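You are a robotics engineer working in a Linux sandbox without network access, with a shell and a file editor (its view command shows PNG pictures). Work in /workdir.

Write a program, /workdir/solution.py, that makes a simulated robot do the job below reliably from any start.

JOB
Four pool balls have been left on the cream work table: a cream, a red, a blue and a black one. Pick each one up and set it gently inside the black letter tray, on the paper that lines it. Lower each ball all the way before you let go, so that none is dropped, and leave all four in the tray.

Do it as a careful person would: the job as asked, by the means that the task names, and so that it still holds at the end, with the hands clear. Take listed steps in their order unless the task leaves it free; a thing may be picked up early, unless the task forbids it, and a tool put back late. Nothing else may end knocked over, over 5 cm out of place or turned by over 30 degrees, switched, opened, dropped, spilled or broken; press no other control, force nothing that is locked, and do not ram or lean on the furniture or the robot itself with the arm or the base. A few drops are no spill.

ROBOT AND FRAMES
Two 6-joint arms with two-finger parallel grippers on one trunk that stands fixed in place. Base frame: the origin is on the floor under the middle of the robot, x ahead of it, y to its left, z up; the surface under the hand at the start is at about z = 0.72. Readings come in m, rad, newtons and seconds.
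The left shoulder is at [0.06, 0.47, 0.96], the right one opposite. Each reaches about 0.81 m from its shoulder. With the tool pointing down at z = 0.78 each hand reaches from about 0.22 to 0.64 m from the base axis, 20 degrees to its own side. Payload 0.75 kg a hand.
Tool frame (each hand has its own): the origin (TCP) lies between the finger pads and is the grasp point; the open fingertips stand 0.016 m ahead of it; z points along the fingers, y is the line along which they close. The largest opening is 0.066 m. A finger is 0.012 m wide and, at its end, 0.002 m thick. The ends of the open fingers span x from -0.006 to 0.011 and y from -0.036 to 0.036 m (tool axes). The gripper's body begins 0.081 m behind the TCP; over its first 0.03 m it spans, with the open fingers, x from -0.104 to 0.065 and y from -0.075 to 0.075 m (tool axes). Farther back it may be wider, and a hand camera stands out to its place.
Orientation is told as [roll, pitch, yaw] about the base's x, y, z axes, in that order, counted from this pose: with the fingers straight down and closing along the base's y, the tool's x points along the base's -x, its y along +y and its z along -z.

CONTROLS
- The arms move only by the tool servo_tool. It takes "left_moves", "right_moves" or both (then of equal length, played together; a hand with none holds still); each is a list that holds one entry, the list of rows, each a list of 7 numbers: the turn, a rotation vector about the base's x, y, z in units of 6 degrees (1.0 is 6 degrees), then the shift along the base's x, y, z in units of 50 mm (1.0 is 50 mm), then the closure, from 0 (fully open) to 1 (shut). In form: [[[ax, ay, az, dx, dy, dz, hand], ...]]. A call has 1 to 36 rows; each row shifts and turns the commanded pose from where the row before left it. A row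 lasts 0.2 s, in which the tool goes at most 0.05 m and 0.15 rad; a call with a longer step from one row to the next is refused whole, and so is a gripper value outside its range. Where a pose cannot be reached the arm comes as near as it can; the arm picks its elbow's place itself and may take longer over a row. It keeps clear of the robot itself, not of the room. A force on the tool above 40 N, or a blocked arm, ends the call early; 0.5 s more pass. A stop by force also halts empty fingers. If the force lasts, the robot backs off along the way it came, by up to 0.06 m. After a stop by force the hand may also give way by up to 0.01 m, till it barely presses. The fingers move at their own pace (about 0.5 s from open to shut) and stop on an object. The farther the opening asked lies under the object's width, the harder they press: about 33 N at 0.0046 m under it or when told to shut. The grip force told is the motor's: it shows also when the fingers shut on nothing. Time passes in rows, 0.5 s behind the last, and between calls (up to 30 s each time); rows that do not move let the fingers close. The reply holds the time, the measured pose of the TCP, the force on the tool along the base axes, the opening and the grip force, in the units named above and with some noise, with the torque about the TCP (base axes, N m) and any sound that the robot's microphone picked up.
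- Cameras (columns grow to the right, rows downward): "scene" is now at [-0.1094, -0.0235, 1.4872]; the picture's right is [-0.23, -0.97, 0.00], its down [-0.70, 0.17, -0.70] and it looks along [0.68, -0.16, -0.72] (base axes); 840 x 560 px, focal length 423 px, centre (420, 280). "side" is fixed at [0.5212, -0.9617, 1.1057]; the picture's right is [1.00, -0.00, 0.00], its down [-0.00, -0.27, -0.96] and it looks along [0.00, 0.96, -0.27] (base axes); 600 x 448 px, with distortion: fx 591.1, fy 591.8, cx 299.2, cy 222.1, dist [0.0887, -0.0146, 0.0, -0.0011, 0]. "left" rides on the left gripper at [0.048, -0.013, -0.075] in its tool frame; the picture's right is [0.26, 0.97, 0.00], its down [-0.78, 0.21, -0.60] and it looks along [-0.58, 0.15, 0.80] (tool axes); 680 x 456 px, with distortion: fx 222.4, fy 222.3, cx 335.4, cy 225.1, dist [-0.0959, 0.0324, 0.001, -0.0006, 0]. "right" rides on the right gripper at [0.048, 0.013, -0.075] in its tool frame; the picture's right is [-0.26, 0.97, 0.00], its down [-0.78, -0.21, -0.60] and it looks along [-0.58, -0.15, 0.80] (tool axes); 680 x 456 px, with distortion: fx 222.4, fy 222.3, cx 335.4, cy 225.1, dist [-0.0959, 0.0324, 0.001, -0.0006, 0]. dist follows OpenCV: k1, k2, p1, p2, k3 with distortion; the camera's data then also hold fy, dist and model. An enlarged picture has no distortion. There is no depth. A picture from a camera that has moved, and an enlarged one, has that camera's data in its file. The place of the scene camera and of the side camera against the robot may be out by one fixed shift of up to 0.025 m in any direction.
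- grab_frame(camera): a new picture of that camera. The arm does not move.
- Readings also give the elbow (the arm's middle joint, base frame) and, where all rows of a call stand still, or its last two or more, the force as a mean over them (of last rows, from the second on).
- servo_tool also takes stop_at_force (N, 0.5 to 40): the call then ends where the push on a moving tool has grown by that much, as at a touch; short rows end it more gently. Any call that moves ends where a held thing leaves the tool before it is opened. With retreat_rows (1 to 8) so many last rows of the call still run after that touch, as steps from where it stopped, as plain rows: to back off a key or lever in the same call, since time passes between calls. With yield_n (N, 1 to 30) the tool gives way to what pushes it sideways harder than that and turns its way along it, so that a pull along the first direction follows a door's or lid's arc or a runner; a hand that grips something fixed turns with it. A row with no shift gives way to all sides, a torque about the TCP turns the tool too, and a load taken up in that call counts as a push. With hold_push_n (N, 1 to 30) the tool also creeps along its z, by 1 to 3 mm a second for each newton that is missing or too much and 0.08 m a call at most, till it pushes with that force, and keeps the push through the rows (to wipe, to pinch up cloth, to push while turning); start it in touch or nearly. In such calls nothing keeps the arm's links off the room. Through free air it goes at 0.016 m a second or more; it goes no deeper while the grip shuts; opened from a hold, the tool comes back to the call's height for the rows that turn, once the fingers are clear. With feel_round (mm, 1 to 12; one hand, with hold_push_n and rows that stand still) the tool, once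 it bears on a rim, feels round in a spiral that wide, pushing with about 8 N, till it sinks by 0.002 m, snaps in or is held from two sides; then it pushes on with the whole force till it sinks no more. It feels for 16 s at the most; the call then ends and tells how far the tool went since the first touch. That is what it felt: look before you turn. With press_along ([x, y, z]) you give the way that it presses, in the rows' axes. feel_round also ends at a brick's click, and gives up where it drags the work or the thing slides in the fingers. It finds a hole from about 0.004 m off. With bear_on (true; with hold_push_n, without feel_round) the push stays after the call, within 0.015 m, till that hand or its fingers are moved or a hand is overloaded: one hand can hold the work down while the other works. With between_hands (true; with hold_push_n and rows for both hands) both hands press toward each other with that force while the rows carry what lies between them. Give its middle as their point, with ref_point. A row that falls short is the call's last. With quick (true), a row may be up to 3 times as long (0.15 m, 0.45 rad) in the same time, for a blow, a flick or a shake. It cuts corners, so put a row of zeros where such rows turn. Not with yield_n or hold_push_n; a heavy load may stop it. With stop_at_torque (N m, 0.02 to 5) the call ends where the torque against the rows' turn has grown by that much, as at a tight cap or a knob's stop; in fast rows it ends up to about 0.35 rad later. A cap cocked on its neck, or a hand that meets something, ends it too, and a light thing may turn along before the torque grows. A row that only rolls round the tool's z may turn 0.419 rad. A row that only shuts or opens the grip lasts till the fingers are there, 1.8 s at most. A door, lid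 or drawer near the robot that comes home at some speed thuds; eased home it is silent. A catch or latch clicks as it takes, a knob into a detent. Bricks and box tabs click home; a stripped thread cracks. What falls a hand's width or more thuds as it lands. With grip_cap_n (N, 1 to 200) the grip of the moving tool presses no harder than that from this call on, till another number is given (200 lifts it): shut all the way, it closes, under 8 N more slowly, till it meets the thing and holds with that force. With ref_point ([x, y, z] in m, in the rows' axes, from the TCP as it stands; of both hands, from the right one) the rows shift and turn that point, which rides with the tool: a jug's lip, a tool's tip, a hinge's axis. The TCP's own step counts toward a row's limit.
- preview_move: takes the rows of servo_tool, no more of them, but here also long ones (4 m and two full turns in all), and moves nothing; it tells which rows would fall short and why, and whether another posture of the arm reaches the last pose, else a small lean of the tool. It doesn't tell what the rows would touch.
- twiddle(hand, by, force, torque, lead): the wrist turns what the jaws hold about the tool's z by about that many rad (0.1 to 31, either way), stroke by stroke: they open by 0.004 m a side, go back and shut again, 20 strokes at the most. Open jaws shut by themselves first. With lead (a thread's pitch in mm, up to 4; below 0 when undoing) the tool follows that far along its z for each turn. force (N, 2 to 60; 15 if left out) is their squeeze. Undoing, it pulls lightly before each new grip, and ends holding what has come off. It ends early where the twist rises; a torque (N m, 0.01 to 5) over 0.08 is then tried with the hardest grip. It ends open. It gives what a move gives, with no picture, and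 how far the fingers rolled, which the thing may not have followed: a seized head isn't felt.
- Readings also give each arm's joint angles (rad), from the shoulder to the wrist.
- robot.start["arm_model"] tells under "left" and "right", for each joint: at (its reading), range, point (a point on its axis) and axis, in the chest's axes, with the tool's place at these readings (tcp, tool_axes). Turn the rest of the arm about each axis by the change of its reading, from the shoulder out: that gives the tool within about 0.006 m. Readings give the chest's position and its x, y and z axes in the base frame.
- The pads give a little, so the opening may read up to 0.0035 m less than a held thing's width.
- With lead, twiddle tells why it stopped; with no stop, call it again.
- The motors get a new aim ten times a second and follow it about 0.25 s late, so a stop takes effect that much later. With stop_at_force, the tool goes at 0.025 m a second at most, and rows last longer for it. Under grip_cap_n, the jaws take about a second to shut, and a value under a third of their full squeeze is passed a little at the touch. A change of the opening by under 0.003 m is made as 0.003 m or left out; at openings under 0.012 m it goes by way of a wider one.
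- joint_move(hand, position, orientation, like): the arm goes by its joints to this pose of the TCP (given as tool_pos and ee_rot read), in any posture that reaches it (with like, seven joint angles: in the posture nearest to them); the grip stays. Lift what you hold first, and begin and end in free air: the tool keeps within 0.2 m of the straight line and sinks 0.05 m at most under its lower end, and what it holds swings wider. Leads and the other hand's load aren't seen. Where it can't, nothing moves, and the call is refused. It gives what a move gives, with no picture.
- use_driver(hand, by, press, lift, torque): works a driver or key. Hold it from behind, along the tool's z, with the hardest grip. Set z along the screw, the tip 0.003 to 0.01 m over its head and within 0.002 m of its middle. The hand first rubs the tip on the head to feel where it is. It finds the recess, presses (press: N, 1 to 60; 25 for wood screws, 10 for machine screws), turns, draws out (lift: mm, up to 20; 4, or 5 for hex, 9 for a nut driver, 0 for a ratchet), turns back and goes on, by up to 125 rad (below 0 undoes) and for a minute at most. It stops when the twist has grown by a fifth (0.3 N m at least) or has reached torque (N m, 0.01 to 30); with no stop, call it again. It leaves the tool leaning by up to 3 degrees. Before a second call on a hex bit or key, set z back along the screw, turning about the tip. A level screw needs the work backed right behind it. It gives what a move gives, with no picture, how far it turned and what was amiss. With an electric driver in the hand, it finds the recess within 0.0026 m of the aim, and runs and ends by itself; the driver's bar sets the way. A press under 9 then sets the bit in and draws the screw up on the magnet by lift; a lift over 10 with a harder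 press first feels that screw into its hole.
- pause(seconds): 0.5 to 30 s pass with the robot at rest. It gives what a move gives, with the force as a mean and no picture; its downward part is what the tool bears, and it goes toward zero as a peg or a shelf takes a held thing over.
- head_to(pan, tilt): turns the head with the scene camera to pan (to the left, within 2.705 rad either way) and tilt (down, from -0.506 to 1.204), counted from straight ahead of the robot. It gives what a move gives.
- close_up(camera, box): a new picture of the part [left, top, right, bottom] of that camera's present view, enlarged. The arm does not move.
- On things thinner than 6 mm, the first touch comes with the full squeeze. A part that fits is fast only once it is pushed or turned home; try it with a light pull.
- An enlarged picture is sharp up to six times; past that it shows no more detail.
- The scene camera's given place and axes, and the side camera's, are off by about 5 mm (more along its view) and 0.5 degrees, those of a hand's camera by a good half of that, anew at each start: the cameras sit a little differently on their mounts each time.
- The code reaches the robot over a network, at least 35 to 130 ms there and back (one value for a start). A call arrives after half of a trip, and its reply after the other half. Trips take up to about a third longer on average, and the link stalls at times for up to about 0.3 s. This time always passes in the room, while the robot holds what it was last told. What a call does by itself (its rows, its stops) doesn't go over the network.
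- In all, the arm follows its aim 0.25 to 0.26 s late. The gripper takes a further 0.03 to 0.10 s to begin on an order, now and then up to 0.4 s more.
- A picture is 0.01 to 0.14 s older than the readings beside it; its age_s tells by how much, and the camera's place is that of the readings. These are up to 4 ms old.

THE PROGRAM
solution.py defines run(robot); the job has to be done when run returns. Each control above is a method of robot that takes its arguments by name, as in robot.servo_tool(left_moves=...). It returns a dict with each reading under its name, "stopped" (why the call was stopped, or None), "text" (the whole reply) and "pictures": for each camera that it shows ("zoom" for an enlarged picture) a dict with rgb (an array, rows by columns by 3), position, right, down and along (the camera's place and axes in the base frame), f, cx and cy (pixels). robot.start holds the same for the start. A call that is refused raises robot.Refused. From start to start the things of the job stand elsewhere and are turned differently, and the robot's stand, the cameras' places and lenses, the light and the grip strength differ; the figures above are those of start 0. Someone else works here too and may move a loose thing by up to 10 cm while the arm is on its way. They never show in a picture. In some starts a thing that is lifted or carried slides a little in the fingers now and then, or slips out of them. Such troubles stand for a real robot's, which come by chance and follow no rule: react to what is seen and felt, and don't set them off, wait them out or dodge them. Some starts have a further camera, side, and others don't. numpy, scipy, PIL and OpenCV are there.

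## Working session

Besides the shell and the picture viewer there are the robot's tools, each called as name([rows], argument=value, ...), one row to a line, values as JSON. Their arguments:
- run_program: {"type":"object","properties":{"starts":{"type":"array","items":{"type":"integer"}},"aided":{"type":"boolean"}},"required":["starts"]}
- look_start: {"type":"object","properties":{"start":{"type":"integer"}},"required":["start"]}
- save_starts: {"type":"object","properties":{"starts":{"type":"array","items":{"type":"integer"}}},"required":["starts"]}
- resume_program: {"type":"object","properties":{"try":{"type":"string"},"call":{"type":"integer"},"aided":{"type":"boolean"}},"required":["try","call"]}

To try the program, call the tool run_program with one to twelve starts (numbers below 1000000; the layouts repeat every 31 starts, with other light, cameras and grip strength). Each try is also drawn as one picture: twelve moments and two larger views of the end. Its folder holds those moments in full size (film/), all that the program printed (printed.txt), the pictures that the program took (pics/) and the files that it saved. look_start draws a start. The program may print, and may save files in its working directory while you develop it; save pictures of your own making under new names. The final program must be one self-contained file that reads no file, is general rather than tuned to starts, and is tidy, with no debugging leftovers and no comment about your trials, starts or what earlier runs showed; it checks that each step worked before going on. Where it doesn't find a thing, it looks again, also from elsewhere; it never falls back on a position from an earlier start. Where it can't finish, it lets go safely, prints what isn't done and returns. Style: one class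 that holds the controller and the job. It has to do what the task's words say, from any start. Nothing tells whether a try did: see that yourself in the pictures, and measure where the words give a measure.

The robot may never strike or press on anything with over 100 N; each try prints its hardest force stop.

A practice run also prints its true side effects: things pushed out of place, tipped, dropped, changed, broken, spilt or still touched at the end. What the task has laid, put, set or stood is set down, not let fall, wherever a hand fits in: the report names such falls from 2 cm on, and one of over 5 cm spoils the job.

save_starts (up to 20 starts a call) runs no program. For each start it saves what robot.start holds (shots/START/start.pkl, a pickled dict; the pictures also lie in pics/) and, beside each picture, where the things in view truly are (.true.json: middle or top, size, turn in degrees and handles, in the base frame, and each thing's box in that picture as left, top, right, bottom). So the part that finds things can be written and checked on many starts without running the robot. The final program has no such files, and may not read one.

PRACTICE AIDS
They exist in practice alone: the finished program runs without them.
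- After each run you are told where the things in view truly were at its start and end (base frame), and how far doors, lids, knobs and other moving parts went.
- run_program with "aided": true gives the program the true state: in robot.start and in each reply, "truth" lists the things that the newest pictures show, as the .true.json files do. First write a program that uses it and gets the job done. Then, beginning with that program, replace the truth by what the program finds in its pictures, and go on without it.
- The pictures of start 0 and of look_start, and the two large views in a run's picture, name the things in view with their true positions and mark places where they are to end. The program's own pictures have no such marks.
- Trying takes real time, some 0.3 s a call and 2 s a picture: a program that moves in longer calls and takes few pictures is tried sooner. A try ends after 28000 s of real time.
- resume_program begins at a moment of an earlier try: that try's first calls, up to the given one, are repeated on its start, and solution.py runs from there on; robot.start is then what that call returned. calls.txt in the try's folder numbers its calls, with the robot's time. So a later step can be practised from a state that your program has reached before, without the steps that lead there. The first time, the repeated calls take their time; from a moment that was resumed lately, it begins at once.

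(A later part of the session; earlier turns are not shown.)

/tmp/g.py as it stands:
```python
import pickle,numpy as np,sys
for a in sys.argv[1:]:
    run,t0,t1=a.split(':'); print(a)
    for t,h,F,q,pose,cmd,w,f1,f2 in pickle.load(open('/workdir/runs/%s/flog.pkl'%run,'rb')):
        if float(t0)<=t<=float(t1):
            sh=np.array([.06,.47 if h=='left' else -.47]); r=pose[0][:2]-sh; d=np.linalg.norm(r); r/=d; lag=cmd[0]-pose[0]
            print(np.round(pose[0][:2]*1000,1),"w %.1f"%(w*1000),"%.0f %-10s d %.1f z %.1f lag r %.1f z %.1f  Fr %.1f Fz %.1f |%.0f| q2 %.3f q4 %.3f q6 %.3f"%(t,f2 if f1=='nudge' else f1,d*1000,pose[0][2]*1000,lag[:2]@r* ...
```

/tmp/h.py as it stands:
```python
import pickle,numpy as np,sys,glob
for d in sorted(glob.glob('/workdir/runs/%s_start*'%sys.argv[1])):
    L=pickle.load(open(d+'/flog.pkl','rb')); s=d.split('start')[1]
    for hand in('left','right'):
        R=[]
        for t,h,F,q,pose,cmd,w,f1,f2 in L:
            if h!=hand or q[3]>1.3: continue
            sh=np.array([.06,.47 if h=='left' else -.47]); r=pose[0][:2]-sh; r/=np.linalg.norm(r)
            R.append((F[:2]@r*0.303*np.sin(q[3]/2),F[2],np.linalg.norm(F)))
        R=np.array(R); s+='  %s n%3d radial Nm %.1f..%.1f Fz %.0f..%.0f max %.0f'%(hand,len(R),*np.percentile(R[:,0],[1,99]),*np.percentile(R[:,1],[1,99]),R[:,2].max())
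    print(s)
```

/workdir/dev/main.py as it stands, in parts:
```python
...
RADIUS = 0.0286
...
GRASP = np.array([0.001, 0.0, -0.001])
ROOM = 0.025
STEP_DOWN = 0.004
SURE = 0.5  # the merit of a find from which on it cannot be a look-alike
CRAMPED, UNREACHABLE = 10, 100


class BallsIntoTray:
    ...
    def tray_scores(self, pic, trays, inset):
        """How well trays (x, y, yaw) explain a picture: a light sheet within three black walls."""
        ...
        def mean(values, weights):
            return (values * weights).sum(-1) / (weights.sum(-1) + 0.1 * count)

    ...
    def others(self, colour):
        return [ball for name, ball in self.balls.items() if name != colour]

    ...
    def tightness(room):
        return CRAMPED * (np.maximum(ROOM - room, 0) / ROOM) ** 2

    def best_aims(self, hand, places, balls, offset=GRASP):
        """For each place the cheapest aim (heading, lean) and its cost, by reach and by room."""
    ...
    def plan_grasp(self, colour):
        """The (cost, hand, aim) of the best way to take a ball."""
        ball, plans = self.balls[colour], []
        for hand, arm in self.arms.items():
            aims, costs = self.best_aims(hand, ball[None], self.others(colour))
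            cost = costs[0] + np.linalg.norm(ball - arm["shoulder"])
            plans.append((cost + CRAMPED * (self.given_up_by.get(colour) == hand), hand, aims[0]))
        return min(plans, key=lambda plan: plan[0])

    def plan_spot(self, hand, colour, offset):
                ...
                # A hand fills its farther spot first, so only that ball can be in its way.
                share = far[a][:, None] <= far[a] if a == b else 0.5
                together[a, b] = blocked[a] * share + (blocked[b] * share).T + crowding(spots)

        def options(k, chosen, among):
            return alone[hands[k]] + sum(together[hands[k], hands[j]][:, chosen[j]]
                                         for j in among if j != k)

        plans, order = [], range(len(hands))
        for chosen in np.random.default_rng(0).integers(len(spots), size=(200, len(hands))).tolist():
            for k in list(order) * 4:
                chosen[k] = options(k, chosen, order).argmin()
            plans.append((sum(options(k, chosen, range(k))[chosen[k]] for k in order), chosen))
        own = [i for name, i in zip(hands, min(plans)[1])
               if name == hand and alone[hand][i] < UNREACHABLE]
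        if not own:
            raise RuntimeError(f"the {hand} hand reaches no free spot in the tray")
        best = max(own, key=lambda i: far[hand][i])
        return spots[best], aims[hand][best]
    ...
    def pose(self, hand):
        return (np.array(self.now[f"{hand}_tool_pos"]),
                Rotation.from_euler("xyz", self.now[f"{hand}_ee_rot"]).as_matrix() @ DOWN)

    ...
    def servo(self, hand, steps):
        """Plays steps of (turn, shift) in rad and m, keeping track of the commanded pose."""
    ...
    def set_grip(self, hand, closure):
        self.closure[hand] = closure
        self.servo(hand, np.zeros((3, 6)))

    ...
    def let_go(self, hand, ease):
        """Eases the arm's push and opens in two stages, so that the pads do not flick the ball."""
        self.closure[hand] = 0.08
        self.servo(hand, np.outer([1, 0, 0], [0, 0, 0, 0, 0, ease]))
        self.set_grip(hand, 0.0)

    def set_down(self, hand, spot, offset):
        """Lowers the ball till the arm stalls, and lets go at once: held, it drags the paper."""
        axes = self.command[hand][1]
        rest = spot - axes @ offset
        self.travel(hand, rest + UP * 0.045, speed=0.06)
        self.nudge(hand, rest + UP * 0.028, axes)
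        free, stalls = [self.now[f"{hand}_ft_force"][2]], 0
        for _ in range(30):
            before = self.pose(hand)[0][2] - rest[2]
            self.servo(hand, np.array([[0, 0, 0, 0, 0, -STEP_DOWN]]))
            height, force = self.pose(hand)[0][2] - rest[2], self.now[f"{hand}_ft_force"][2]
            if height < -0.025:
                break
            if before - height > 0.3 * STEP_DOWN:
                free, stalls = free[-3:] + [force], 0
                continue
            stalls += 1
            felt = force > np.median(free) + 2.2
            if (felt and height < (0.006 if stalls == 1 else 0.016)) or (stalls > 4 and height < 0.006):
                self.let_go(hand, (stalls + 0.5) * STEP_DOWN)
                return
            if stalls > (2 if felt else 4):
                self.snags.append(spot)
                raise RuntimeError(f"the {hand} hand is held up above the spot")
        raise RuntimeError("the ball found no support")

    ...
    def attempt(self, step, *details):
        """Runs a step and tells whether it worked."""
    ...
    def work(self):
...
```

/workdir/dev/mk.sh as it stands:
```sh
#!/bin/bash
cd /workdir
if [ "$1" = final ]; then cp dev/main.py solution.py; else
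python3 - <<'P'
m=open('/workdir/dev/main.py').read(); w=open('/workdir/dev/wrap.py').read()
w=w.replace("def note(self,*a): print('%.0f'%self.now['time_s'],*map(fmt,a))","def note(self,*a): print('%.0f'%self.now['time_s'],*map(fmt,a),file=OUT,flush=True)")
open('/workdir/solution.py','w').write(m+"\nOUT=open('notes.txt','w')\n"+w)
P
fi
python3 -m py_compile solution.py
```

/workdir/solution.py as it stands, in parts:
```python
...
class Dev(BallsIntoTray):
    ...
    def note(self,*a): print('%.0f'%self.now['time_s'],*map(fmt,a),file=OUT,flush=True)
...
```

```bash
cd /workdir && awk '$1>=140 && $1<=207' runs/012_start34/notes.txt | cut -c1-200 | grep -v survey; cat dev/h.py; python3 /tmp/g.py 012_start34:184:200 | cut -c1-150
```

```text
140 PICK black right [11.7 35.0] 1.48
144   sight black [6.2 0.88 162.9] at [704.4 -334.9 736.9] 0.60 lag [5.9 2.3 -4.9]
148   sight black [-4.9 0.23 70.9] at [709.1 -333.1 737.9] 0.60 lag [7.0 1.88 -4.2]
150   sight black [0.79 0.30 38.3] at [710.4 -332.8 739.6] 0.57 lag [5.6 1.96 -5.0]
151   sight black [-0.96 1.24 20.2] at [712.1 -330.5 739.9] 0.53 lag [5.9 1.41 -5.2]
152   sight black [-0.54 1.26 -1.87] at [712.7 -330.4 740.6] 0.20 lag [5.7 2.7 -4.2]
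152   realign [3.6 5.2 -8.0]
154   grip 53.0 24.2
154   sight black NONE
168   creep 0,0,-0 1,0,-0 1,0,-0 1,0,-0 1,-0,-0 1,-1,0 1,-0,-0 1,0,1 -0,0,2 -3,1,6 -7,-0,10 -10,-1,16 -14,1,21 -15,1,26 -17,1,30 -13,0,29 -15,0,31 -21,-1,35 -25,-1,40
170   sight black [1.96 6.3 -5.7] at [703.6 -326.8 839.3] 0.15 lag [7.0 1.40 19.2]
170 SPOT black [483.1 -102.3 753.6] [71.0 7.5] room 17.5
177   sight black [1.03 4.9 -13.0] at [475.4 -106.6 878.8] 0.23 lag [2.5 3.3 -10.9]
189   down 59.8/4.2 28.0/4.6 24.2/3.7 19.7/4.1 15.8/4.2 11.9/4.3 8.9/6.6 9.2/10.3 9.1/12.6 9.1/2.7 9.2/3.3 xy [490.4 -103.9]
200   creep 1,1,-0 2,2,-0 2,1,-0 1,2,-0 1,1,0 -1,1,2 -2,0,5 -2,-1,10 -2,0,14 -1,1,16 -2,-1,20 -4,-2,26 -5,-1,30 -5,0,33
207 PICK red left [-23.2 45.0] 2.1
import sys,numpy as np,cv2
sys.path.insert(0,'/workdir/dev')
from v import pics,M,mont
def draw(e):
    p=e['pic']; im=np.clip(p['rgb'][...,::-1]*1.5,0,255).astype(np.uint8).copy(); C=M.BallsIntoTray
    cs,_=cv2.findContours((p['mask']<.5).astype(np.uint8),cv2.RETR_LIST,cv2.CHAIN_APPROX_NONE); cv2.drawContours(im,cs,-1,(255,0,255),1)
    if e['ball'] is not None:
        for q in C.project(p,C.rings(p,e['ball'],[1],40))[:,0]: cv2.circle(im,tuple(map(int,q+.5)),1,(0,255,0),-1)
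    return im[40:360,160:560]
if __name__=='__main__':
    ims=[];lab=[]
    for a in sys.argv[1:]:
        run,ts=a.split(':'); E=list(pics(run,'sight'))
        for t in ts.split(','):
            e=min(E,key=lambda e:abs(e['t']-float(t))); ims.append(draw(e)); lab.append(run[4:]+' %.0f '%e['t']+('' if e['ball'] is None else str(np.round((e['ball']-e['pose'][0])@e['pose'][1]*1000))))
    mont(ims,'/tmp/m.png',4,0.85,lab)
012_start34:184:200
[ 488.5 -104.4] w 50.7 185 set_down   d 563.3 z 744.7 lag r 4.6 z -14.6  Fr -0.6 Fz 4.3 |4| q2 0.948 q4 1.126 q6 0.962
[ 488.3 -104.5] w 50.7 185 set_down   d 563.1 z 741.7 lag r 4.9 z -15.6  Fr -9.3 Fz 6.6 |11| q2 0.953 q4 1.126 q6 0.958
[ 489.5 -103.5] w 50.7 186 set_down   d 564.6 z 742.0 lag r 3.3 z -19.9  Fr -11.3 Fz 10.3 |15| q2 0.953 q4 1.126 q6 0.949
[ 490.1 -102.6] w 50.7 187 set_down   d 565.7 z 741.9 lag r 2.3 z -23.8  Fr -17.4 Fz 12.6 |21| q2 0.953 q4 1.124 q6 0.944
[ 491.6 -102.5] w 60.4 188 let_go     d 566.9 z 741.9 lag r 1.1 z -13.8  Fr 3.1 Fz 2.7 |4| q2 0.953 q4 1.124 q6 0.939
[ 490.4 -103.9] w 65.4 189 set_grip   d 565.0 z 742.0 lag r 2.9 z -13.9  Fr -8.9 Fz 3.3 |10| q2 0.953 q4 1.124 q6 0.949
[ 489.1 -104.7] w 65.4 190 creep      d 563.5 z 741.8 lag r 4.4 z -9.7  Fr -3.1 Fz 0.4 |3| q2 0.953 q4 1.122 q6 0.956
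[ 488.2 -105.4] w 65.5 191 creep      d 562.4 z 741.6 lag r 7.0 z -5.3  Fr -0.6 Fz -0.2 |1| q2 0.953 q4 1.122 q6 0.963
[ 488.5 -105.2] w 65.5 192 creep      d 562.8 z 741.7 lag r 9.3 z -1.0  Fr 3.4 Fz -2.2 |4| q2 0.953 q4 1.122 q6 0.962
[ 488.2 -104.3] w 65.5 192 creep      d 563.1 z 741.7 lag r 11.3 z 3.3  Fr 3.3 Fz -3.7 |5| q2 0.953 q4 1.122 q6 0.962
[ 489.5 -104.2] w 65.5 193 creep      d 564.2 z 742.3 lag r 12.1 z 7.0  Fr 11.0 Fz -6.4 |13| q2 0.953 q4 1.122 q6 0.956
[ 489.6 -103.2] w 65.5 194 creep      d 564.9 z 744.2 lag r 12.3 z 9.1  Fr 21.4 Fz -7.9 |23| q2 0.949 q4 1.122 q6 0.955
[ 490.6 -102.5] w 65.5 195 creep      d 566.1 z 746.7 lag r 11.2 z 10.6  Fr 11.7 Fz -8.9 |15| q2 0.946 q4 1.122 q6 0.955
[ 491.9 -103.7] w 65.5 195 creep      d 566.3 z 751.7 lag r 10.0 z 9.6  Fr 16.9 Fz -8.4 |19| q2 0.935 q4 1.122 q6 0.963
[ 490. -104.] w 65.5 196 creep      d 564.7 z 755.5 lag r 10.3 z 9.8  Fr 14.5 Fz -9.6 |17| q2 0.929 q4 1.122 q6 0.979
[ 489.4 -104.8] w 65.5 197 creep      d 563.7 z 757.9 lag r 11.7 z 11.4  Fr 5.9 Fz -8.4 |10| q2 0.923 q4 1.122 q6 0.990
[ 491.4 -105.3] w 65.5 198 creep      d 564.9 z 762.4 lag r 11.8 z 10.9  Fr 16.3 Fz -8.3 |18| q2 0.915 q4 1.122 q6 0.990
[ 492.5 -103.7] w 65.5 198 creep      d 566.8 z 767.6 lag r 10.1 z 9.7  Fr 16.2 Fz -8.1 |18| q2 0.906 q4 1.124 q6 0.990
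[ 491.3 -103.6] w 65.5 199 creep      d 565.9 z 772.5 lag r 9.2 z 8.8  Fr 15.9 Fz -8.0 |18| q2 0.897 q4 1.124 q6 1.002
```

```bash
cd /workdir && python3 - <<'P'
import glob,re,numpy as np,pickle
D=[]
for f in sorted(glob.glob('runs/00[67]_*/notes.txt'))+sorted(glob.glob('runs/012*/notes.txt')):
    new='012' in f; ball=None; off=0
    for l in open(f):
        m=re.search(r'sight \w+ \[(.*?)\] at \[(.*?)\]',l)
        if m: ball=float(m.group(2).split()[2]); off=float(m.group(1).split()[2])
        if 'NONE' in l: off=-1
        if ' grip ' in l: sag=ball-748.6
        if ' SPOT ' in l: lean=float(re.findall(r'\[(.*?)\]',l)[1].split()[1])
        if ' down ' in l and '/' in l:
            v=np.array([list(map(float,x.split('/'))) for x in l.split() if '/' in x])
            h=v[-3,0] if new else v[-1,0]+off*np.cos(np.radians(lean))*-1
            if abs(h)<18: D.append((sag,h,lean,off))
D=np.array(D); print(len(D),D.mean(0),D.std(0))
A=np.c_[np.ones(len(D)),D[:,0],D[:,2],D[:,3]]; c=np.linalg.lstsq(A,D[:,1],rcond=None)[0]; print(c,(D[:,1]-A@c).std())
print(np.percentile(D[:,1],[0,5,50,95,100]))
P
```

```text
121 [-0.69586777 -0.1584231  14.93801653 -3.37140496] [ 3.46847423  2.80447794 13.99698466  3.23414181]
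[-1.47790703 -0.1846775   0.02937225 -0.2231146 ] 2.538161216064587
[-7.59963016 -4.3409328  -0.4         4.8882251  10.07981964]
```

```bash
cd /workdir && python3 - <<'P'
p='/workdir/dev/main.py'; s=open(p).read()
i=s.index('        free, stalls = [self.now'); j=s.index('        raise RuntimeError("the ball found no support")')
s=s[:i]+'''        free, stalled = [self.now[f"{hand}_ft_force"][2]], []
        for _ in range(30):
            before = self.pose(hand)[0][2] - rest[2]
            self.servo(hand, np.array([[0, 0, 0, 0, 0, -STEP_DOWN]]))
            height, force = self.pose(hand)[0][2] - rest[2], self.now[f"{hand}_ft_force"][2]
            if height < -0.025:
                break
            if before - height > 0.3 * STEP_DOWN:
                free, stalled = free[-3:] + [force], []
                continue
            # Joints stick now and then, so a stall counts sooner where the force rises with it.
            stalled.append(force)
            doubt = 0 if max(stalled) > np.median(free) + 2.2 else 3
            if len(stalled) > doubt + (height > 0.006) and height < 0.016:
                self.let_go(hand, (len(stalled) + 0.5) * STEP_DOWN)
                return
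            if len(stalled) > doubt + 2:
                self.snags.append(spot)
                raise RuntimeError(f"the {hand} hand is held up above the spot")
'''+s[j:]
open(p,'w').write(s)
P
cat > dev/inject.py <<'P'

class Inj(Dev):
    n={}
    def once(self,k,at=1):
        self.n[k]=self.n.get(k,0)+1
        if self.n[k]==at: self.note('INJECT',k); return True
    def plan_spot(self,hand,colour,offset):
        if getattr(self,'first',None) is None: self.first=(hand,colour)
        if self.first==(hand,colour): raise RuntimeError('injected: no spot')
        return super().plan_spot(hand,colour,offset)
    def hover(self,colour):
        if self.once('moved',3): self.balls[colour]=self.balls[colour]+[-0.05,0.08*np.sign(self.balls[colour][1]),0]
        return super().hover(colour)
    def travel(self,hand,target,aim=None,speed=0.2):
        if abs(target[2]-1.0)<1e-6 and self.once('park',5): raise RuntimeError('injected: fell short')
        if aim is not None and speed==0.1 and self.once('slip',4):
            p=self.pose(hand)[0]; super().travel(hand,p+0.25*(target-p),None,speed)
            self.robot.servo_tool(**{hand+'_moves':[[[0,0,0,0,0,0,0.0]]]})
        return super().travel(hand,target,aim,speed)
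def run(robot):
    job=Inj(robot)
    try: job.work()
    finally: pickle.dump(job.LOG,open('log.pkl','wb')); pickle.dump(job.FLOG,open('flog.pkl','wb'))
P
dev/mk.sh && cat dev/inject.py >> solution.py && python3 -m py_compile solution.py
```

```text
(no output)
```

run_program(starts=[3,8,10])

```text
start 3: the program ran to its end; ended at 382 s after 364 calls; force stops 0; side effects: none; picture: runs/013_start3/film.png
truly, at the start (base frame, m): cue ball middle [0.527, 0.213, 0.749], turned 88.0 degrees; letter tray middle [0.595, -0.066, 0.752], turned 75.0 degrees; pool ball middle [0.707, 0.185, 0.749], turned 145.0 degrees; pool ball middle [0.594, -0.294, 0.749], turned 162.0 degrees; pool ball middle [0.712, -0.342, 0.749], turned -168.0 degrees; loose sheet middle [0.595, -0.066, 0.724], its own corners [[0.702, -0.207, 0.724], [0.758, 0.002, 0.724], [0.488, 0.075, 0.724], [0.432, -0.134, 0.724]], 100% lying open
truly, at the end (base frame, m): cue ball middle [0.489, -0.111, 0.753], turned 96.0 degrees; letter tray middle [0.595, -0.066, 0.752], turned 75.0 degrees; pool ball middle [0.504, 0.007, 0.753], turned 156.0 degrees; pool ball middle [0.644, -0.067, 0.753], turned 170.0 degrees; pool ball middle [0.556, -0.065, 0.753], turned -136.0 degrees
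truly, parts that move: ring lever turns from 0 (shut) to 40 (open) degrees: -0 at the start, -0 to -0 on the way, -0 at the end; binder ring half turns from 0 (shut) to 20 (open) degrees: -0 at the start, -0 to -0 on the way, -0 at the end; binder ring half turns from 0 (shut) to 20 (open) degrees: -0 at the start, -0 to -0 on the way, -0 at the end; binder front cover turns from 97 (shut) to 0 (open) degrees: 0 at the start, 0 to 0 on the way, 0 at the end; binder back cover turns from 97 (shut) to 0 (open) degrees: 0 at the start, 0 to 0 on the way, 0 at the end; binder ring half turns from 0 (shut) to 20 (open) degrees: -0 at the start, -0 to -0 on the way, -0 at the end
A step failed: injected: no spot.
A step failed: injected: no spot.
A step failed: injected: no spot.
A step failed: injected: no spot.
A step failed: the cream ball was not set down in the tray.
A step failed: injected: fell short.
A step failed: the ball has left the left hand.
A step failed: the red ball was not set down in the tray.
All four balls lie on the paper.

start 8: the program ran to its end; ended at 380 s after 362 calls; force stops 0; side effects: ball on the floor; ball was dropped, not set down; picture: runs/013_start8/film.png
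truly, at the start (base frame, m): cue ball middle [0.379, 0.343, 0.749], turned 87.0 degrees; letter tray middle [0.528, -0.011, 0.752], turned 1.0 degrees; pool ball middle [0.481, 0.311, 0.749], turned 110.0 degrees; pool ball middle [0.439, -0.255, 0.749], turned 155.0 degrees; pool ball middle [0.577, -0.269, 0.749], turned 20.0 degrees; loose sheet middle [0.528, -0.011, 0.724], its own corners [[0.423, -0.153, 0.724], [0.639, -0.148, 0.724], [0.633, 0.131, 0.724], [0.417, 0.126, 0.724]], 100% lying open
truly, at the end (base frame, m): cue ball middle [0.468, -0.087, 0.753], turned 0.0 degrees; letter tray middle [0.528, -0.01, 0.752], turned 1.0 degrees; pool ball middle [0.493, 0.075, 0.753], turned 69.0 degrees; pool ball middle [0.82, -1.658, 0.029], turned -102.0 degrees; pool ball middle [0.575, -0.086, 0.753], turned 36.0 degrees
truly, parts that move: ring lever turns from 0 (shut) to 40 (open) degrees: -0 at the start, -0 to -0 on the way, -0 at the end; binder back cover turns from 97 (shut) to 0 (open) degrees: 0 at the start, 0 to 0 on the way, 0 at the end; binder front cover turns from 97 (shut) to 0 (open) degrees: 0 at the start, 0 to 0 on the way, 0 at the end; binder ring half turns from 0 (shut) to 20 (open) degrees: -0 at the start, -0 to -0 on the way, -0 at the end; binder ring half turns from 0 (shut) to 20 (open) degrees: -0 at the start, -0 to -0 on the way, -0 at the end; binder ring half turns from 0 (shut) to 20 (open) degrees: -0 at the start, -0 to -0 on the way, -0 at the end
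A step failed: injected: no spot.
A step failed: injected: no spot.
A step failed: injected: no spot.
A step failed: injected: no spot.
A step failed: the cream ball was not set down in the tray.
A step failed: injected: fell short.
A step failed: the ball has left the right hand.
A step failed: the blue ball was not set down in the tray.
Not set down on the paper: blue.

start 10: the program ran to its end; ended at 401 s after 370 calls; force stops 0; side effects: none; picture: runs/013_start10/film.png
truly, at the start (base frame, m): cue ball middle [0.402, 0.343, 0.749], turned 131.0 degrees; letter tray middle [0.43, 0.052, 0.752], turned 88.0 degrees; pool ball middle [0.456, 0.255, 0.749], turned -180.0 degrees; pool ball middle [0.397, -0.206, 0.749], turned 38.0 degrees; pool ball middle [0.566, -0.252, 0.749], turned -54.0 degrees; loose sheet middle [0.43, 0.052, 0.724], its own corners [[0.566, -0.06, 0.724], [0.572, 0.156, 0.724], [0.294, 0.164, 0.724], [0.288, -0.052, 0.724]], 100% lying open
truly, at the end (base frame, m): cue ball middle [0.341, -0.006, 0.753], turned 102.0 degrees; letter tray middle [0.43, 0.052, 0.752], turned 88.0 degrees; pool ball middle [0.46, 0.1, 0.753], turned -143.0 degrees; pool ball middle [0.354, 0.095, 0.753], turned 63.0 degrees; pool ball middle [0.448, -0.017, 0.753], turned 2.0 degrees
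truly, parts that move: ring lever turns from 0 (shut) to 40 (open) degrees: -0 at the start, -0 to -0 on the way, -0 at the end; binder front cover turns from 97 (shut) to 0 (open) degrees: 0 at the start, 0 to 0 on the way, 0 at the end; binder ring half turns from 0 (shut) to 20 (open) degrees: -0 at the start, -0 to -0 on the way, -0 at the end; binder ring half turns from 0 (shut) to 20 (open) degrees: -0 at the start, -0 to -0 on the way, -0 at the end; binder ring half turns from 0 (shut) to 20 (open) degrees: -0 at the start, -0 to -0 on the way, -0 at the end; binder back cover turns from 97 (shut) to 0 (open) degrees: 0 at the start, 0 to 0 on the way, 0 at the end
A step failed: injected: no spot.
A step failed: injected: no spot.
A step failed: injected: no spot.
A step failed: injected: no spot.
A step failed: the cream ball was not set down in the tray.
A step failed: injected: fell short.
A step failed: the ball has left the left hand.
A step failed: the red ball was not set down in the tray.
All four balls lie on the paper.
```

```bash
cd /workdir && for s in 3 8 10; do echo == $s; grep -A2 "INJECT slip\|INJECT park\|INJECT moved\|HANDOVER" runs/013_start$s/notes.txt | grep -v "^--" | cut -c1-190; done; grep -A30 "INJECT slip" runs/013_start8/notes.txt | grep "survey\|PICK" | cut -c1-190 | head
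```

```text
== 3
42 HANDOVER cream [380.0 100.0 748.6]
48   sight cream [1.70 0.03 0.41] at [377.5 105.5 839.7] 0.42 lag [1.40 -4.2 15.0]
61   down 52.0/5.3 26.2/4.1 22.7/3.3 19.0/4.0 14.9/4.4 10.9/3.4 6.8/3.8 3.1/3.6 -0.6/5.9 -0.5/10.7 -3.2/0.8 -3.2/-1.3 xy [380.0 100.2]
142 INJECT moved
146 survey [591.7 -62.1 165.1] 0.90  [cream [378.6 108.8] 0.88] [red [701.9 187.6] 0.59] [blue [642.9 -62.7] 0.88] [black [712.9 -338.8] 0.65]
146   sight black [-52.6 72.6 157.9] at [707.4 -341.5 742.3] 0.35 lag [6.2 2.0 -7.4]
205 INJECT park
205 FAILED travel injected: fell short
207 survey [591.7 -56.5 165.1] 0.90  [cream [378.4 114.4] 0.83] [red [701.9 193.0] 0.61] [blue [643.4 -57.3] 0.89] [black [553.2 -54.7] 0.79]
237 INJECT slip
245 FAILED place the ball has left the left hand
245 FAILED move_ball the red ball was not set down in the tray
== 8
40 HANDOVER cream [300.0 0.00 748.6]
49   sight cream [0.71 -4.9 -12.8] at [294.8 4.3 868.4] 0.45 lag [0.70 -5.9 -0.50]
62   down 47.9/2.8 26.1/3.2 21.5/3.3 17.7/3.7 14.7/4.3 10.6/4.2 7.1/4.4 3.1/3.8 -0.8/3.8 -1.3/8.9 -1.5/1.3 -1.5/0.3 xy [304.3 4.3]
143 INJECT moved
147 survey [522.7 -13.6 91.4] 0.88  [cream [299.5 -4.2] 0.94] [red [489.6 72.7] 0.69] [blue [435.3 -256.6] 0.59] [black [573.1 -270.4] 0.71]
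147   sight black [-73.6 61.5 122.0] at [575.1 -273.3 748.9] 0.27 lag [3.4 2.4 -0.20]
198 INJECT park
198 FAILED travel injected: fell short
200 survey [526.2 -10.9 91.4] 0.86  [cream [302.8 -1.52] 0.94] [red [493.3 75.5] 0.69] [blue [438.7 -253.9] 0.58] [black [574.5 -85.7] 0.72]
224 INJECT slip
233   TEXT [heard: thud, thud, thud]
233 FAILED place the ball has left the right hand
== 10
40 HANDOVER cream [300.0 -200.0 748.6]
53   sight cream [1.29 -1.38 -4.2] at [297.0 -193.0 851.5] 0.55 lag [0.50 -3.9 5.8]
65   TEXT [left hand out of reach, approached as far as the arm can: row 1 (row 1: joint 2 at its end (1 is at the shoulder); short by 0.005 m and 0.0 rad)]
159 INJECT moved
163 survey [432.1 54.1 178.3] 0.84  [cream [311.1 -199.4] 0.92] [red [460.5 257.7] 0.62] [blue [356.6 96.7] 0.92] [black [566.2 -250.7] 0.74]
163   sight black [-77.4 60.9 130.3] at [568.1 -248.2 746.1] 0.35 lag [3.4 0.16 -5.7]
227 INJECT park
227 FAILED travel injected: fell short
229 survey [435.0 54.5 178.3] 0.85  [cream [313.7 -199.1] 0.89] [red [463.2 258.0] 0.62] [blue [359.6 97.5] 0.95] [black [451.2 -13.3] 0.73]
256 INJECT slip
263 FAILED place the ball has left the left hand
263 FAILED move_ball the red ball was not set down in the tray
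241 survey [527.1 -10.6 91.4] 0.86  [cream [303.7 -1.16] 0.94] [red [494.5 76.3] 0.70] blue? [black [574.6 -85.2] 0.69]
243 survey [527.1 -10.6 91.4] 0.77  [cream [300.4 0.14] 0.92] [red [490.7 77.5] 0.71] blue? [black [570.9 -83.6] 0.67]
246 survey [527.1 -10.6 91.4] 0.83  [cream [305.2 -3.7] 0.95] [red [495.6 73.7] 0.63] blue? [black [576.9 -87.7] 0.64]
248 survey [527.1 -10.6 91.4] 0.87  [cream [304.0 -1.16] 0.95] [red [494.7 76.5] 0.70] blue? [black [575.1 -85.1] 0.71]
278 PICK cream right [62.5 0.00] 0.57
283 survey [527.1 -10.6 91.4] 0.65  [cream [302.9 -1.66] 0.77] red? blue? black?
307 survey [526.1 -10.4 91.4] 0.56  red? blue? black?
312 survey [526.1 -10.4 91.4] 0.91  [red [493.2 76.4] 0.70] blue? black?
343 survey [526.1 -10.4 91.4] 0.80  [cream [467.3 -85.6] 0.87] [red [493.3 76.6] 0.71] blue? [black [573.3 -84.9] 0.66]
```

View /workdir/runs/013_start3/film.png

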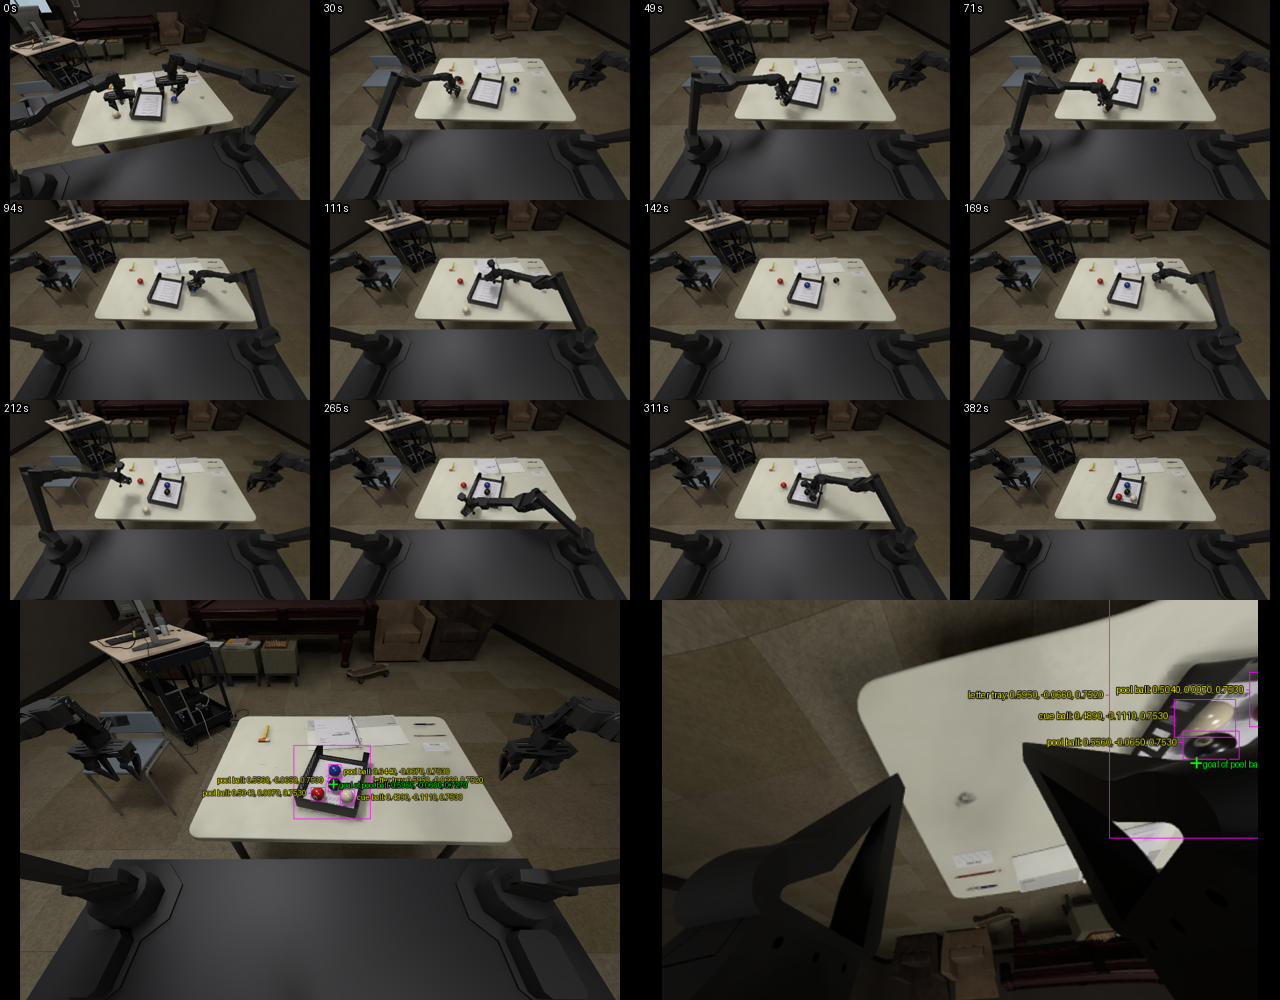

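```bash
cd /workdir && python3 - <<'P'
import glob,re,numpy as np,collections
D=collections.defaultdict(list)
for f in sorted(glob.glob('runs/00[67]_*/notes.txt'))+sorted(glob.glob('runs/01[23]*/notes.txt')):
    held=False; last=0
    for l in open(f):
        if ' PICK ' in l: held=False
        if ' grip ' in l: held=True
        m=re.search(r'sight (\w+) \[(.*?)\] at \[.*?\] (\S+)',l)
        if m:
            last=z=float(m.group(2).split()[2]); k='held' if held else 'hover' if z>95 else '70' if z>55 else '40' if z>29 else '20' if z>10 else '0'
            D[m.group(1),k].append((float(m.group(3)),f.split('/')[1]))
        if 'NONE' in l: D[l.split()[2],'none'+('held' if held else '')].append((round(last),f.split('/')[1]))
for k in sorted(D): print(k,len(D[k]),[(a,b.replace('_start','s')) for a,b in sorted(D[k])[:4]], '' if 'none' not in k[1] else max(D[k]))
P
```

```text
Traceback (most recent call last):
  File "<stdin>", line 11, in <module>
ValueError: could not convert string to float: '[0.95'
```

```bash
cd /workdir && python3 - <<'P'
import glob,re,numpy as np,collections
D=collections.defaultdict(list)
for f in sorted(glob.glob('runs/00[67]_*/notes.txt'))+sorted(glob.glob('runs/01[23]*/notes.txt')):
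    held=False; last=0
    for l in open(f):
        if ' PICK ' in l: held=False
        if ' grip ' in l: held=True
        m=re.search(r'sight (\w+) \[(.*?)\] at \[.*?\] (\[.*?\]|\S+)',l)
        if m:
            last=z=float(m.group(2).split()[2]); k='held' if held else 'hover' if z>95 else '70' if z>55 else '40' if z>29 else '20' if z>10 else '0'
            D[m.group(1),k].append((round(float(np.prod([float(x) for x in m.group(3).strip('[]').split()[:2]])),2),f.split('/')[1]))
        if 'NONE' in l: D[l.split()[2],'none'+('held' if held else '')].append((round(last),f.split('/')[1]))
for k in sorted(D): print(k,len(D[k]),[(a,b.replace('_start','s')) for a,b in sorted(D[k])[:4]], '' if 'none' not in k[1] else max(D[k]))
P
```

```text
('black', '0') 45 [(0.15, '006s14'), (0.16, '006s14'), (0.19, '007s34'), (0.2, '006s3')] 
('black', '20') 49 [(0.37, '006s14'), (0.47, '007s16'), (0.47, '007s16'), (0.48, '006s3')] 
('black', '40') 62 [(0.55, '013s3'), (0.56, '006s14'), (0.57, '006s3'), (0.57, '012s34')] 
('black', '70') 37 [(0.45, '006s14'), (0.59, '007s34'), (0.59, '013s3'), (0.6, '006s3')] 
('black', 'held') 68 [(0.15, '006s3'), (0.15, '012s34'), (0.15, '013s3'), (0.16, '012s16')] 
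('black', 'hover') 41 [(0.27, '013s8'), (0.35, '013s10'), (0.35, '013s3'), (0.56, '006s14')] 
('black', 'none') 6 [(18, '007s16'), (18, '007s16'), (18, '007s16'), (18, '007s16')] (20, '012_start16')
('black', 'noneheld') 6 [(-2, '007s34'), (-2, '012s34'), (-1, '006s14'), (-1, '006s8')] (20, '012_start16')
('blue', '0') 47 [(0.51, '007s36'), (0.52, '013s3'), (0.53, '012s34'), (0.54, '006s3')] 
('blue', '20') 38 [(0.5, '012s36'), (0.53, '007s36'), (0.55, '007s10'), (0.55, '013s3')] 
('blue', '40') 66 [(0.52, '006s3'), (0.57, '012s36'), (0.59, '013s3'), (0.6, '007s13')] 
('blue', '70') 31 [(0.62, '013s3'), (0.64, '006s3'), (0.67, '007s16'), (0.69, '012s34')] 
('blue', 'held') 68 [(0.22, '007s9'), (0.23, '007s36'), (0.23, '012s36'), (0.24, '007s10')] 
('blue', 'hover') 32 [(0.69, '013s3'), (0.73, '012s16'), (0.75, '007s16'), (0.77, '006s3')] 
('cream', '0') 58 [(0.42, '012s36'), (0.43, '006s5'), (0.43, '013s3'), (0.44, '007s36')] 
('cream', '20') 42 [(0.48, '006s8'), (0.56, '006s3'), (0.57, '012s34'), (0.57, '013s8')] 
('cream', '40') 70 [(0.41, '013s8'), (0.55, '006s15'), (0.55, '013s8'), (0.56, '013s8')] 
('cream', '70') 35 [(0.62, '006s15'), (0.68, '006s8'), (0.72, '012s46'), (0.73, '013s8')] 
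('cream', 'held') 97 [(0.29, '006s8'), (0.37, '007s12'), (0.4, '006s15'), (0.41, '006s0')] 
('cream', 'hover') 36 [(0.79, '013s8'), (0.81, '006s8'), (0.84, '006s15'), (0.84, '007s46')] 
('red', '0') 52 [(0.4, '006s3'), (0.4, '006s6'), (0.41, '007s34'), (0.42, '006s3')] 
('red', '20') 38 [(0.39, '013s3'), (0.41, '006s3'), (0.42, '006s6'), (0.43, '007s46')] 
('red', '40') 64 [(0.4, '006s3'), (0.44, '013s3'), (0.51, '007s34'), (0.53, '006s6')] 
('red', '70') 33 [(0.53, '006s3'), (0.56, '013s3'), (0.57, '007s34'), (0.62, '007s35')] 
('red', 'held') 75 [(0.32, '007s34'), (0.38, '012s34'), (0.38, '013s3'), (0.39, '007s34')] 
('red', 'hover') 33 [(0.56, '007s35'), (0.58, '006s4'), (0.59, '006s3'), (0.59, '013s3')] 
```

```bash
cd /workdir && awk 'length>100{print FILENAME":"FNR": "length": "$0}' dev/main.py; python3 -m pyflakes dev/main.py 2>&1 | head; sed -n '/-- the job/,$p' dev/main.py
```

```text
dev/main.py:380: 102:         scores = np.hstack([self.tray_scores(pic, some, 0.011) for some in np.array_split(trays, 16)])
dev/main.py:383: 101:             found.append((self.tray_scores(pic, self.tray[None], 0.006)[0] + 0.12, tuple(self.tray)))
dev/main.py:558: 102:             blocked[name] = self.tightness(np.array([cdist(s, spots).min(0) for s in skins]) - RADIUS)
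dev/main.py:571: 101:         for chosen in np.random.default_rng(0).integers(len(spots), size=(200, len(hands))).tolist():
dev/main.py:719: 105:         for standoff, slack, tries in ((0.07, [0.01, 0.01, 0.015], 2), (0.04, [0.003, 0.0015, 0.005], 6),
dev/main.py:720: 106:                                        (0.02, [0.003, 0.002, 0.005], 3), (0.0, [0.002, 0.002, 0.003], 5)):
python3.13: No module named pyflakes
    # ------------------------------------------------------------------ the job

    def hover(self, colour):
        """Brings a hand over the ball; gives the hand and where its camera shows the ball."""
        _, hand, aim = self.plan_grasp(colour)
        for _ in range(4):
            planned, along = self.balls[colour], self.tool_axes(*aim)[:, 2]
            self.travel(hand, planned + along * (TRAVEL_Z - planned[2]) / along[2], aim)
            seen = colour in self.survey()
            ball = self.sight(hand, colour, self.balls[colour], 0.14)
            if ball is None:
                raise RuntimeError(f"the {hand} camera does not show the {colour} ball")
            offset = (ball - self.balls[colour]) * [1, 1, 0]
            if not self.aligned and seen and np.linalg.norm(offset) < 0.06:
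                self.realign(offset)
            elif not seen or np.linalg.norm(offset) > 0.03:
                seen, self.balls[colour] = False, self.balls[colour] + offset
            aims, costs = self.best_aims(hand, self.balls[colour][None], self.others(colour))
            points = self.balls[colour] + self.skins[hand] @ self.tool_axes(*aim).T
            fits = (self.strain(hand, self.balls[colour], self.tool_axes(*aim)) < 0.6
                    and self.clearance(points, self.others(colour)) > 0.6 * ROOM)
            if (np.linalg.norm(self.balls[colour] - planned) < 0.025
                    and (fits or np.allclose(aim, aims[0], atol=0.09))):
                return hand, ball, seen
            aim = aims[0]
        raise RuntimeError(f"the {colour} ball does not stay put")

    def close_in(self, hand, colour, ball):
        """Steps along the fingers until the ball lies between the pads; gives the ball's place."""
        axes = self.pose(hand)[1]
        for standoff, slack, tries in ((0.07, [0.01, 0.01, 0.015], 2), (0.04, [0.003, 0.0015, 0.005], 6),
                                       (0.02, [0.003, 0.002, 0.005], 3), (0.0, [0.002, 0.002, 0.003], 5)):
            for left in range(tries, -1, -1):
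                error = (ball - self.pose(hand)[0]) @ self.pose(hand)[1] - GRASP - UP * standoff
                if np.all(np.abs(error) < np.multiply(slack, 1 if left else 2)):
                    break
                if not left:
                    raise RuntimeError(f"the {hand} hand does not settle over the {colour} ball")
                self.nudge(hand, ball - axes @ (GRASP + UP * standoff), axes)
                seen = self.sight(hand, colour, ball, 0.024)
                if seen is not None and np.linalg.norm(seen - ball) < 0.02:
                    ball = seen
                elif seen is not None or standoff > 0.02:  # nearer, the fingers may mask it
                    raise RuntimeError(f"the {colour} ball is no longer where it was")
        return ball

    def held_offset(self, hand, colour):
        """Where the ball sits in the hand, in the tool frame."""
        position, axes = self.pose(hand)
        ball = self.sight(hand, colour, position + axes @ GRASP, 0.012)
        return GRASP if ball is None else (ball - position) @ axes

    def pick(self, colour):
        """Grips the ball; gives the hand and by how much the arm misreads the ball's height."""
        hand, first, seen = self.hover(colour)
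        ball = self.close_in(hand, colour, first)
        if seen and np.linalg.norm((ball - first)[:2]) < 0.025:
            self.realign(ball - self.balls[colour])
            self.aligned = True
        self.set_grip(hand, 1.0)
        if not self.holding(hand) or abs(self.held_offset(hand, colour)[0]) > 0.007:
            self.let_go(hand, 0.002)
            raise RuntimeError(f"the {colour} ball is not squarely in the fingers")
        self.lowered.pop(colour, None)
        return hand, ball[2] - self.balls[colour][2]

    def let_go(self, hand, ease):
        """Eases the arm's push and opens in two stages, so that the pads do not flick the ball."""
        self.closure[hand] = 0.08
        self.servo(hand, np.outer([1, 0, 0], [0, 0, 0, 0, 0, ease]))
        self.set_grip(hand, 0.0)

    def set_down(self, hand, spot, offset):
        """Lowers the ball till the arm stalls, and lets go at once: held, it drags the paper."""
        axes = self.command[hand][1]
        rest = spot - axes @ offset
        self.travel(hand, rest + UP * 0.045, speed=0.06)
        self.nudge(hand, rest + UP * 0.028, axes)
        free, stalled = [self.now[f"{hand}_ft_force"][2]], []
        for _ in range(30):
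            before = self.pose(hand)[0][2] - rest[2]
            self.servo(hand, np.array([[0, 0, 0, 0, 0, -STEP_DOWN]]))
            height, force = self.pose(hand)[0][2] - rest[2], self.now[f"{hand}_ft_force"][2]
            if height < -0.025:
                break
            if before - height > 0.3 * STEP_DOWN:
                free, stalled = free[-3:] + [force], []
                continue
            # Joints stick now and then, so a stall counts sooner where the force rises with it.
            stalled.append(force)
            doubt = 0 if max(stalled) > np.median(free) + 2.2 else 3
            if len(stalled) > doubt + (height > 0.006) and height < 0.016:
                self.let_go(hand, (len(stalled) + 0.5) * STEP_DOWN)
                return
            if len(stalled) > doubt + 2:
                self.snags.append(spot)
                raise RuntimeError(f"the {hand} hand is held up above the spot")
        raise RuntimeError("the ball found no support")

    def place(self, hand, colour, sag):
        """Carries the ball to a free spot on the paper and sets it down there."""
        self.rise(hand, CARRY_Z)
        self.survey(held=colour)
        spot, aim = self.plan_spot(hand, colour, self.held_offset(hand, colour))
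        local = self.into_tray(self.tray, spot)
        self.travel(hand, np.append(spot[:2], CARRY_Z), aim, speed=0.1)
        self.survey(held=colour)
        if np.abs(np.abs(self.into_tray(self.tray, spot)) - np.abs(local)).max() > 0.015:
            raise RuntimeError("the tray has moved")
        if any(np.linalg.norm(ball - spot) < 0.066 for ball in self.others(colour)):
            raise RuntimeError("the spot is no longer free")
        offset = self.held_offset(hand, colour)
        points = spot + (self.skins[hand] - offset) @ self.tool_axes(*aim).T
        if self.clearance(points, self.others(colour)) < 0.003:
            raise RuntimeError(f"the {hand} hand no longer has room at the spot")
        self.set_down(hand, spot + UP * sag, offset)
        self.lowered[colour] = spot

    def put_aside(self, hand, colour, sag, hand_over):
        """Sets the ball on the table again, for the other hand to take over or where it lay."""
        self.given_up_by[colour] = hand
        self.rise(hand, CARRY_Z)
        spot = self.plan_handover(colour) if hand_over else self.balls[colour]
        aims, _ = self.best_aims(hand, [spot], self.others(colour))
        self.travel(hand, np.append(spot[:2], CARRY_Z), aims[0], speed=0.1)
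        self.set_down(hand, spot + UP * sag, self.held_offset(hand, colour))

    def attempt(self, step, *details):
        """Runs a step and tells whether it worked."""
        try:
            step(*details)
        except (RuntimeError, self.robot.Refused) as trouble:
            print(f"A step failed: {trouble}.")
            return False
        return True

    def move_ball(self, colour):
        """Takes one ball to the tray; failing that, back to the table."""
        hand, sag = self.pick(colour)
        self.snags = []
        for _ in range(4):
            if self.holding(hand):
                self.attempt(self.place, hand, colour, sag)
        for hand_over in (True, True, False, False):
            if self.holding(hand):
                self.attempt(self.put_aside, hand, colour, sag, hand_over)
        if colour not in self.lowered:
            raise RuntimeError(f"the {colour} ball was not set down in the tray")

    def next_ball(self):
        """The unfinished ball that is easiest to take, or None."""
        choices = []
        for colour, ball in self.balls.items():
            if not self.finished(colour) and self.failures[colour] < 5:
                cost = self.plan_grasp(colour)[0]
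                if cost < CRAMPED or not self.in_tray(ball):
                    choices.append((cost + 3 * self.failures[colour], colour))
        return min(choices)[1] if choices else None

    def work(self):
        for _ in range(24):
            if not any(self.attempt(self.look_round) for _ in range(4)):
                break
            colour = self.next_ball()
            if colour is None or any(self.holding(hand) for hand in SIDES):
                break
            self.failures[colour] += not self.attempt(self.move_ball, colour)
        left = [colour for colour in COLOURS if not self.finished(colour)]
        print(f"Not set down on the paper: {', '.join(left)}." if left
              else "All four balls lie on the paper.")


def run(robot):
    BallsIntoTray(robot).work()
```

```bash
cd /workdir && python3 - <<'P'
p='/workdir/dev/main.py'; s=open(p).read()
def rep(a,b):
    global s
    assert s.count(a)==1,(s.count(a),a)
    s=s.replace(a,b)
rep('''        scores = np.hstack([self.tray_scores(pic, some, 0.011) for some in np.array_split(trays, 16)])
        found = []
        if self.tray is not None:
            found.append((self.tray_scores(pic, self.tray[None], 0.006)[0] + 0.12, tuple(self.tray)))
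''','''        scores = np.hstack([self.tray_scores(pic, few, 0.011) for few in np.array_split(trays, 16)])
        found = []
        if self.tray is not None:
            score = self.tray_scores(pic, self.tray[None], 0.006)[0]
            found.append((score + 0.12, tuple(self.tray)))
''')
rep('''            blocked[name] = self.tightness(np.array([cdist(s, spots).min(0) for s in skins]) - RADIUS)
''','''            gaps = np.array([cdist(skin, spots).min(0) for skin in skins]) - RADIUS
            blocked[name] = self.tightness(gaps)
''')
rep('''        plans, order = [], range(len(hands))
        for chosen in np.random.default_rng(0).integers(len(spots), size=(200, len(hands))).tolist():
''','''        plans, order, rng = [], range(len(hands)), np.random.default_rng(0)
        for chosen in rng.integers(len(spots), size=(200, len(hands))).tolist():
''')
rep('''        for standoff, slack, tries in ((0.07, [0.01, 0.01, 0.015], 2), (0.04, [0.003, 0.0015, 0.005], 6),
                                       (0.02, [0.003, 0.002, 0.005], 3), (0.0, [0.002, 0.002, 0.003], 5)):
''','''        for standoff, slack, tries in APPROACH:
''')
rep('''ROOM = 0.025
''','''APPROACH = ((0.07, (0.010, 0.0100, 0.015), 2),  # standoff, slack along the tool's axes, tries
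            (0.04, (0.003, 0.0015, 0.005), 6),
            (0.02, (0.003, 0.0020, 0.005), 3),
            (0.00, (0.002, 0.0020, 0.003), 5))
ROOM = 0.025
''')
rep("aims, costs = self.best_aims(hand, self.balls[colour][None], self.others(colour))","aims, _ = self.best_aims(hand, [self.balls[colour]], self.others(colour))")
rep("aims, costs = self.best_aims(hand, ball[None], self.others(colour))","aims, costs = self.best_aims(hand, [ball], self.others(colour))")
rep('''        self.set_grip(hand, 1.0)
''','''        self.attempt(self.set_grip, hand, 1.0)
''')
rep('''        """Lowers the ball till the arm stalls, and lets go at once: held, it drags the paper."""''','''        """Lowers the ball till the arm stalls on it, and lets go before the paper can shift."""''')
rep('''CRAMPED, UNREACHABLE = 10, 100
''','''CRAMPED, UNREACHABLE = 10, 100  # costs in planning
''')
rep('''    def work(self):
''','''    def work(self):
        """Moves ball after ball, with a fresh look at everything in between and at the end."""
''')
open(p,'w').write(s)
P
awk 'length>100{print FILENAME":"FNR": "length": "$0}' dev/main.py; dev/mk.sh final
```

```text
(no output)
```

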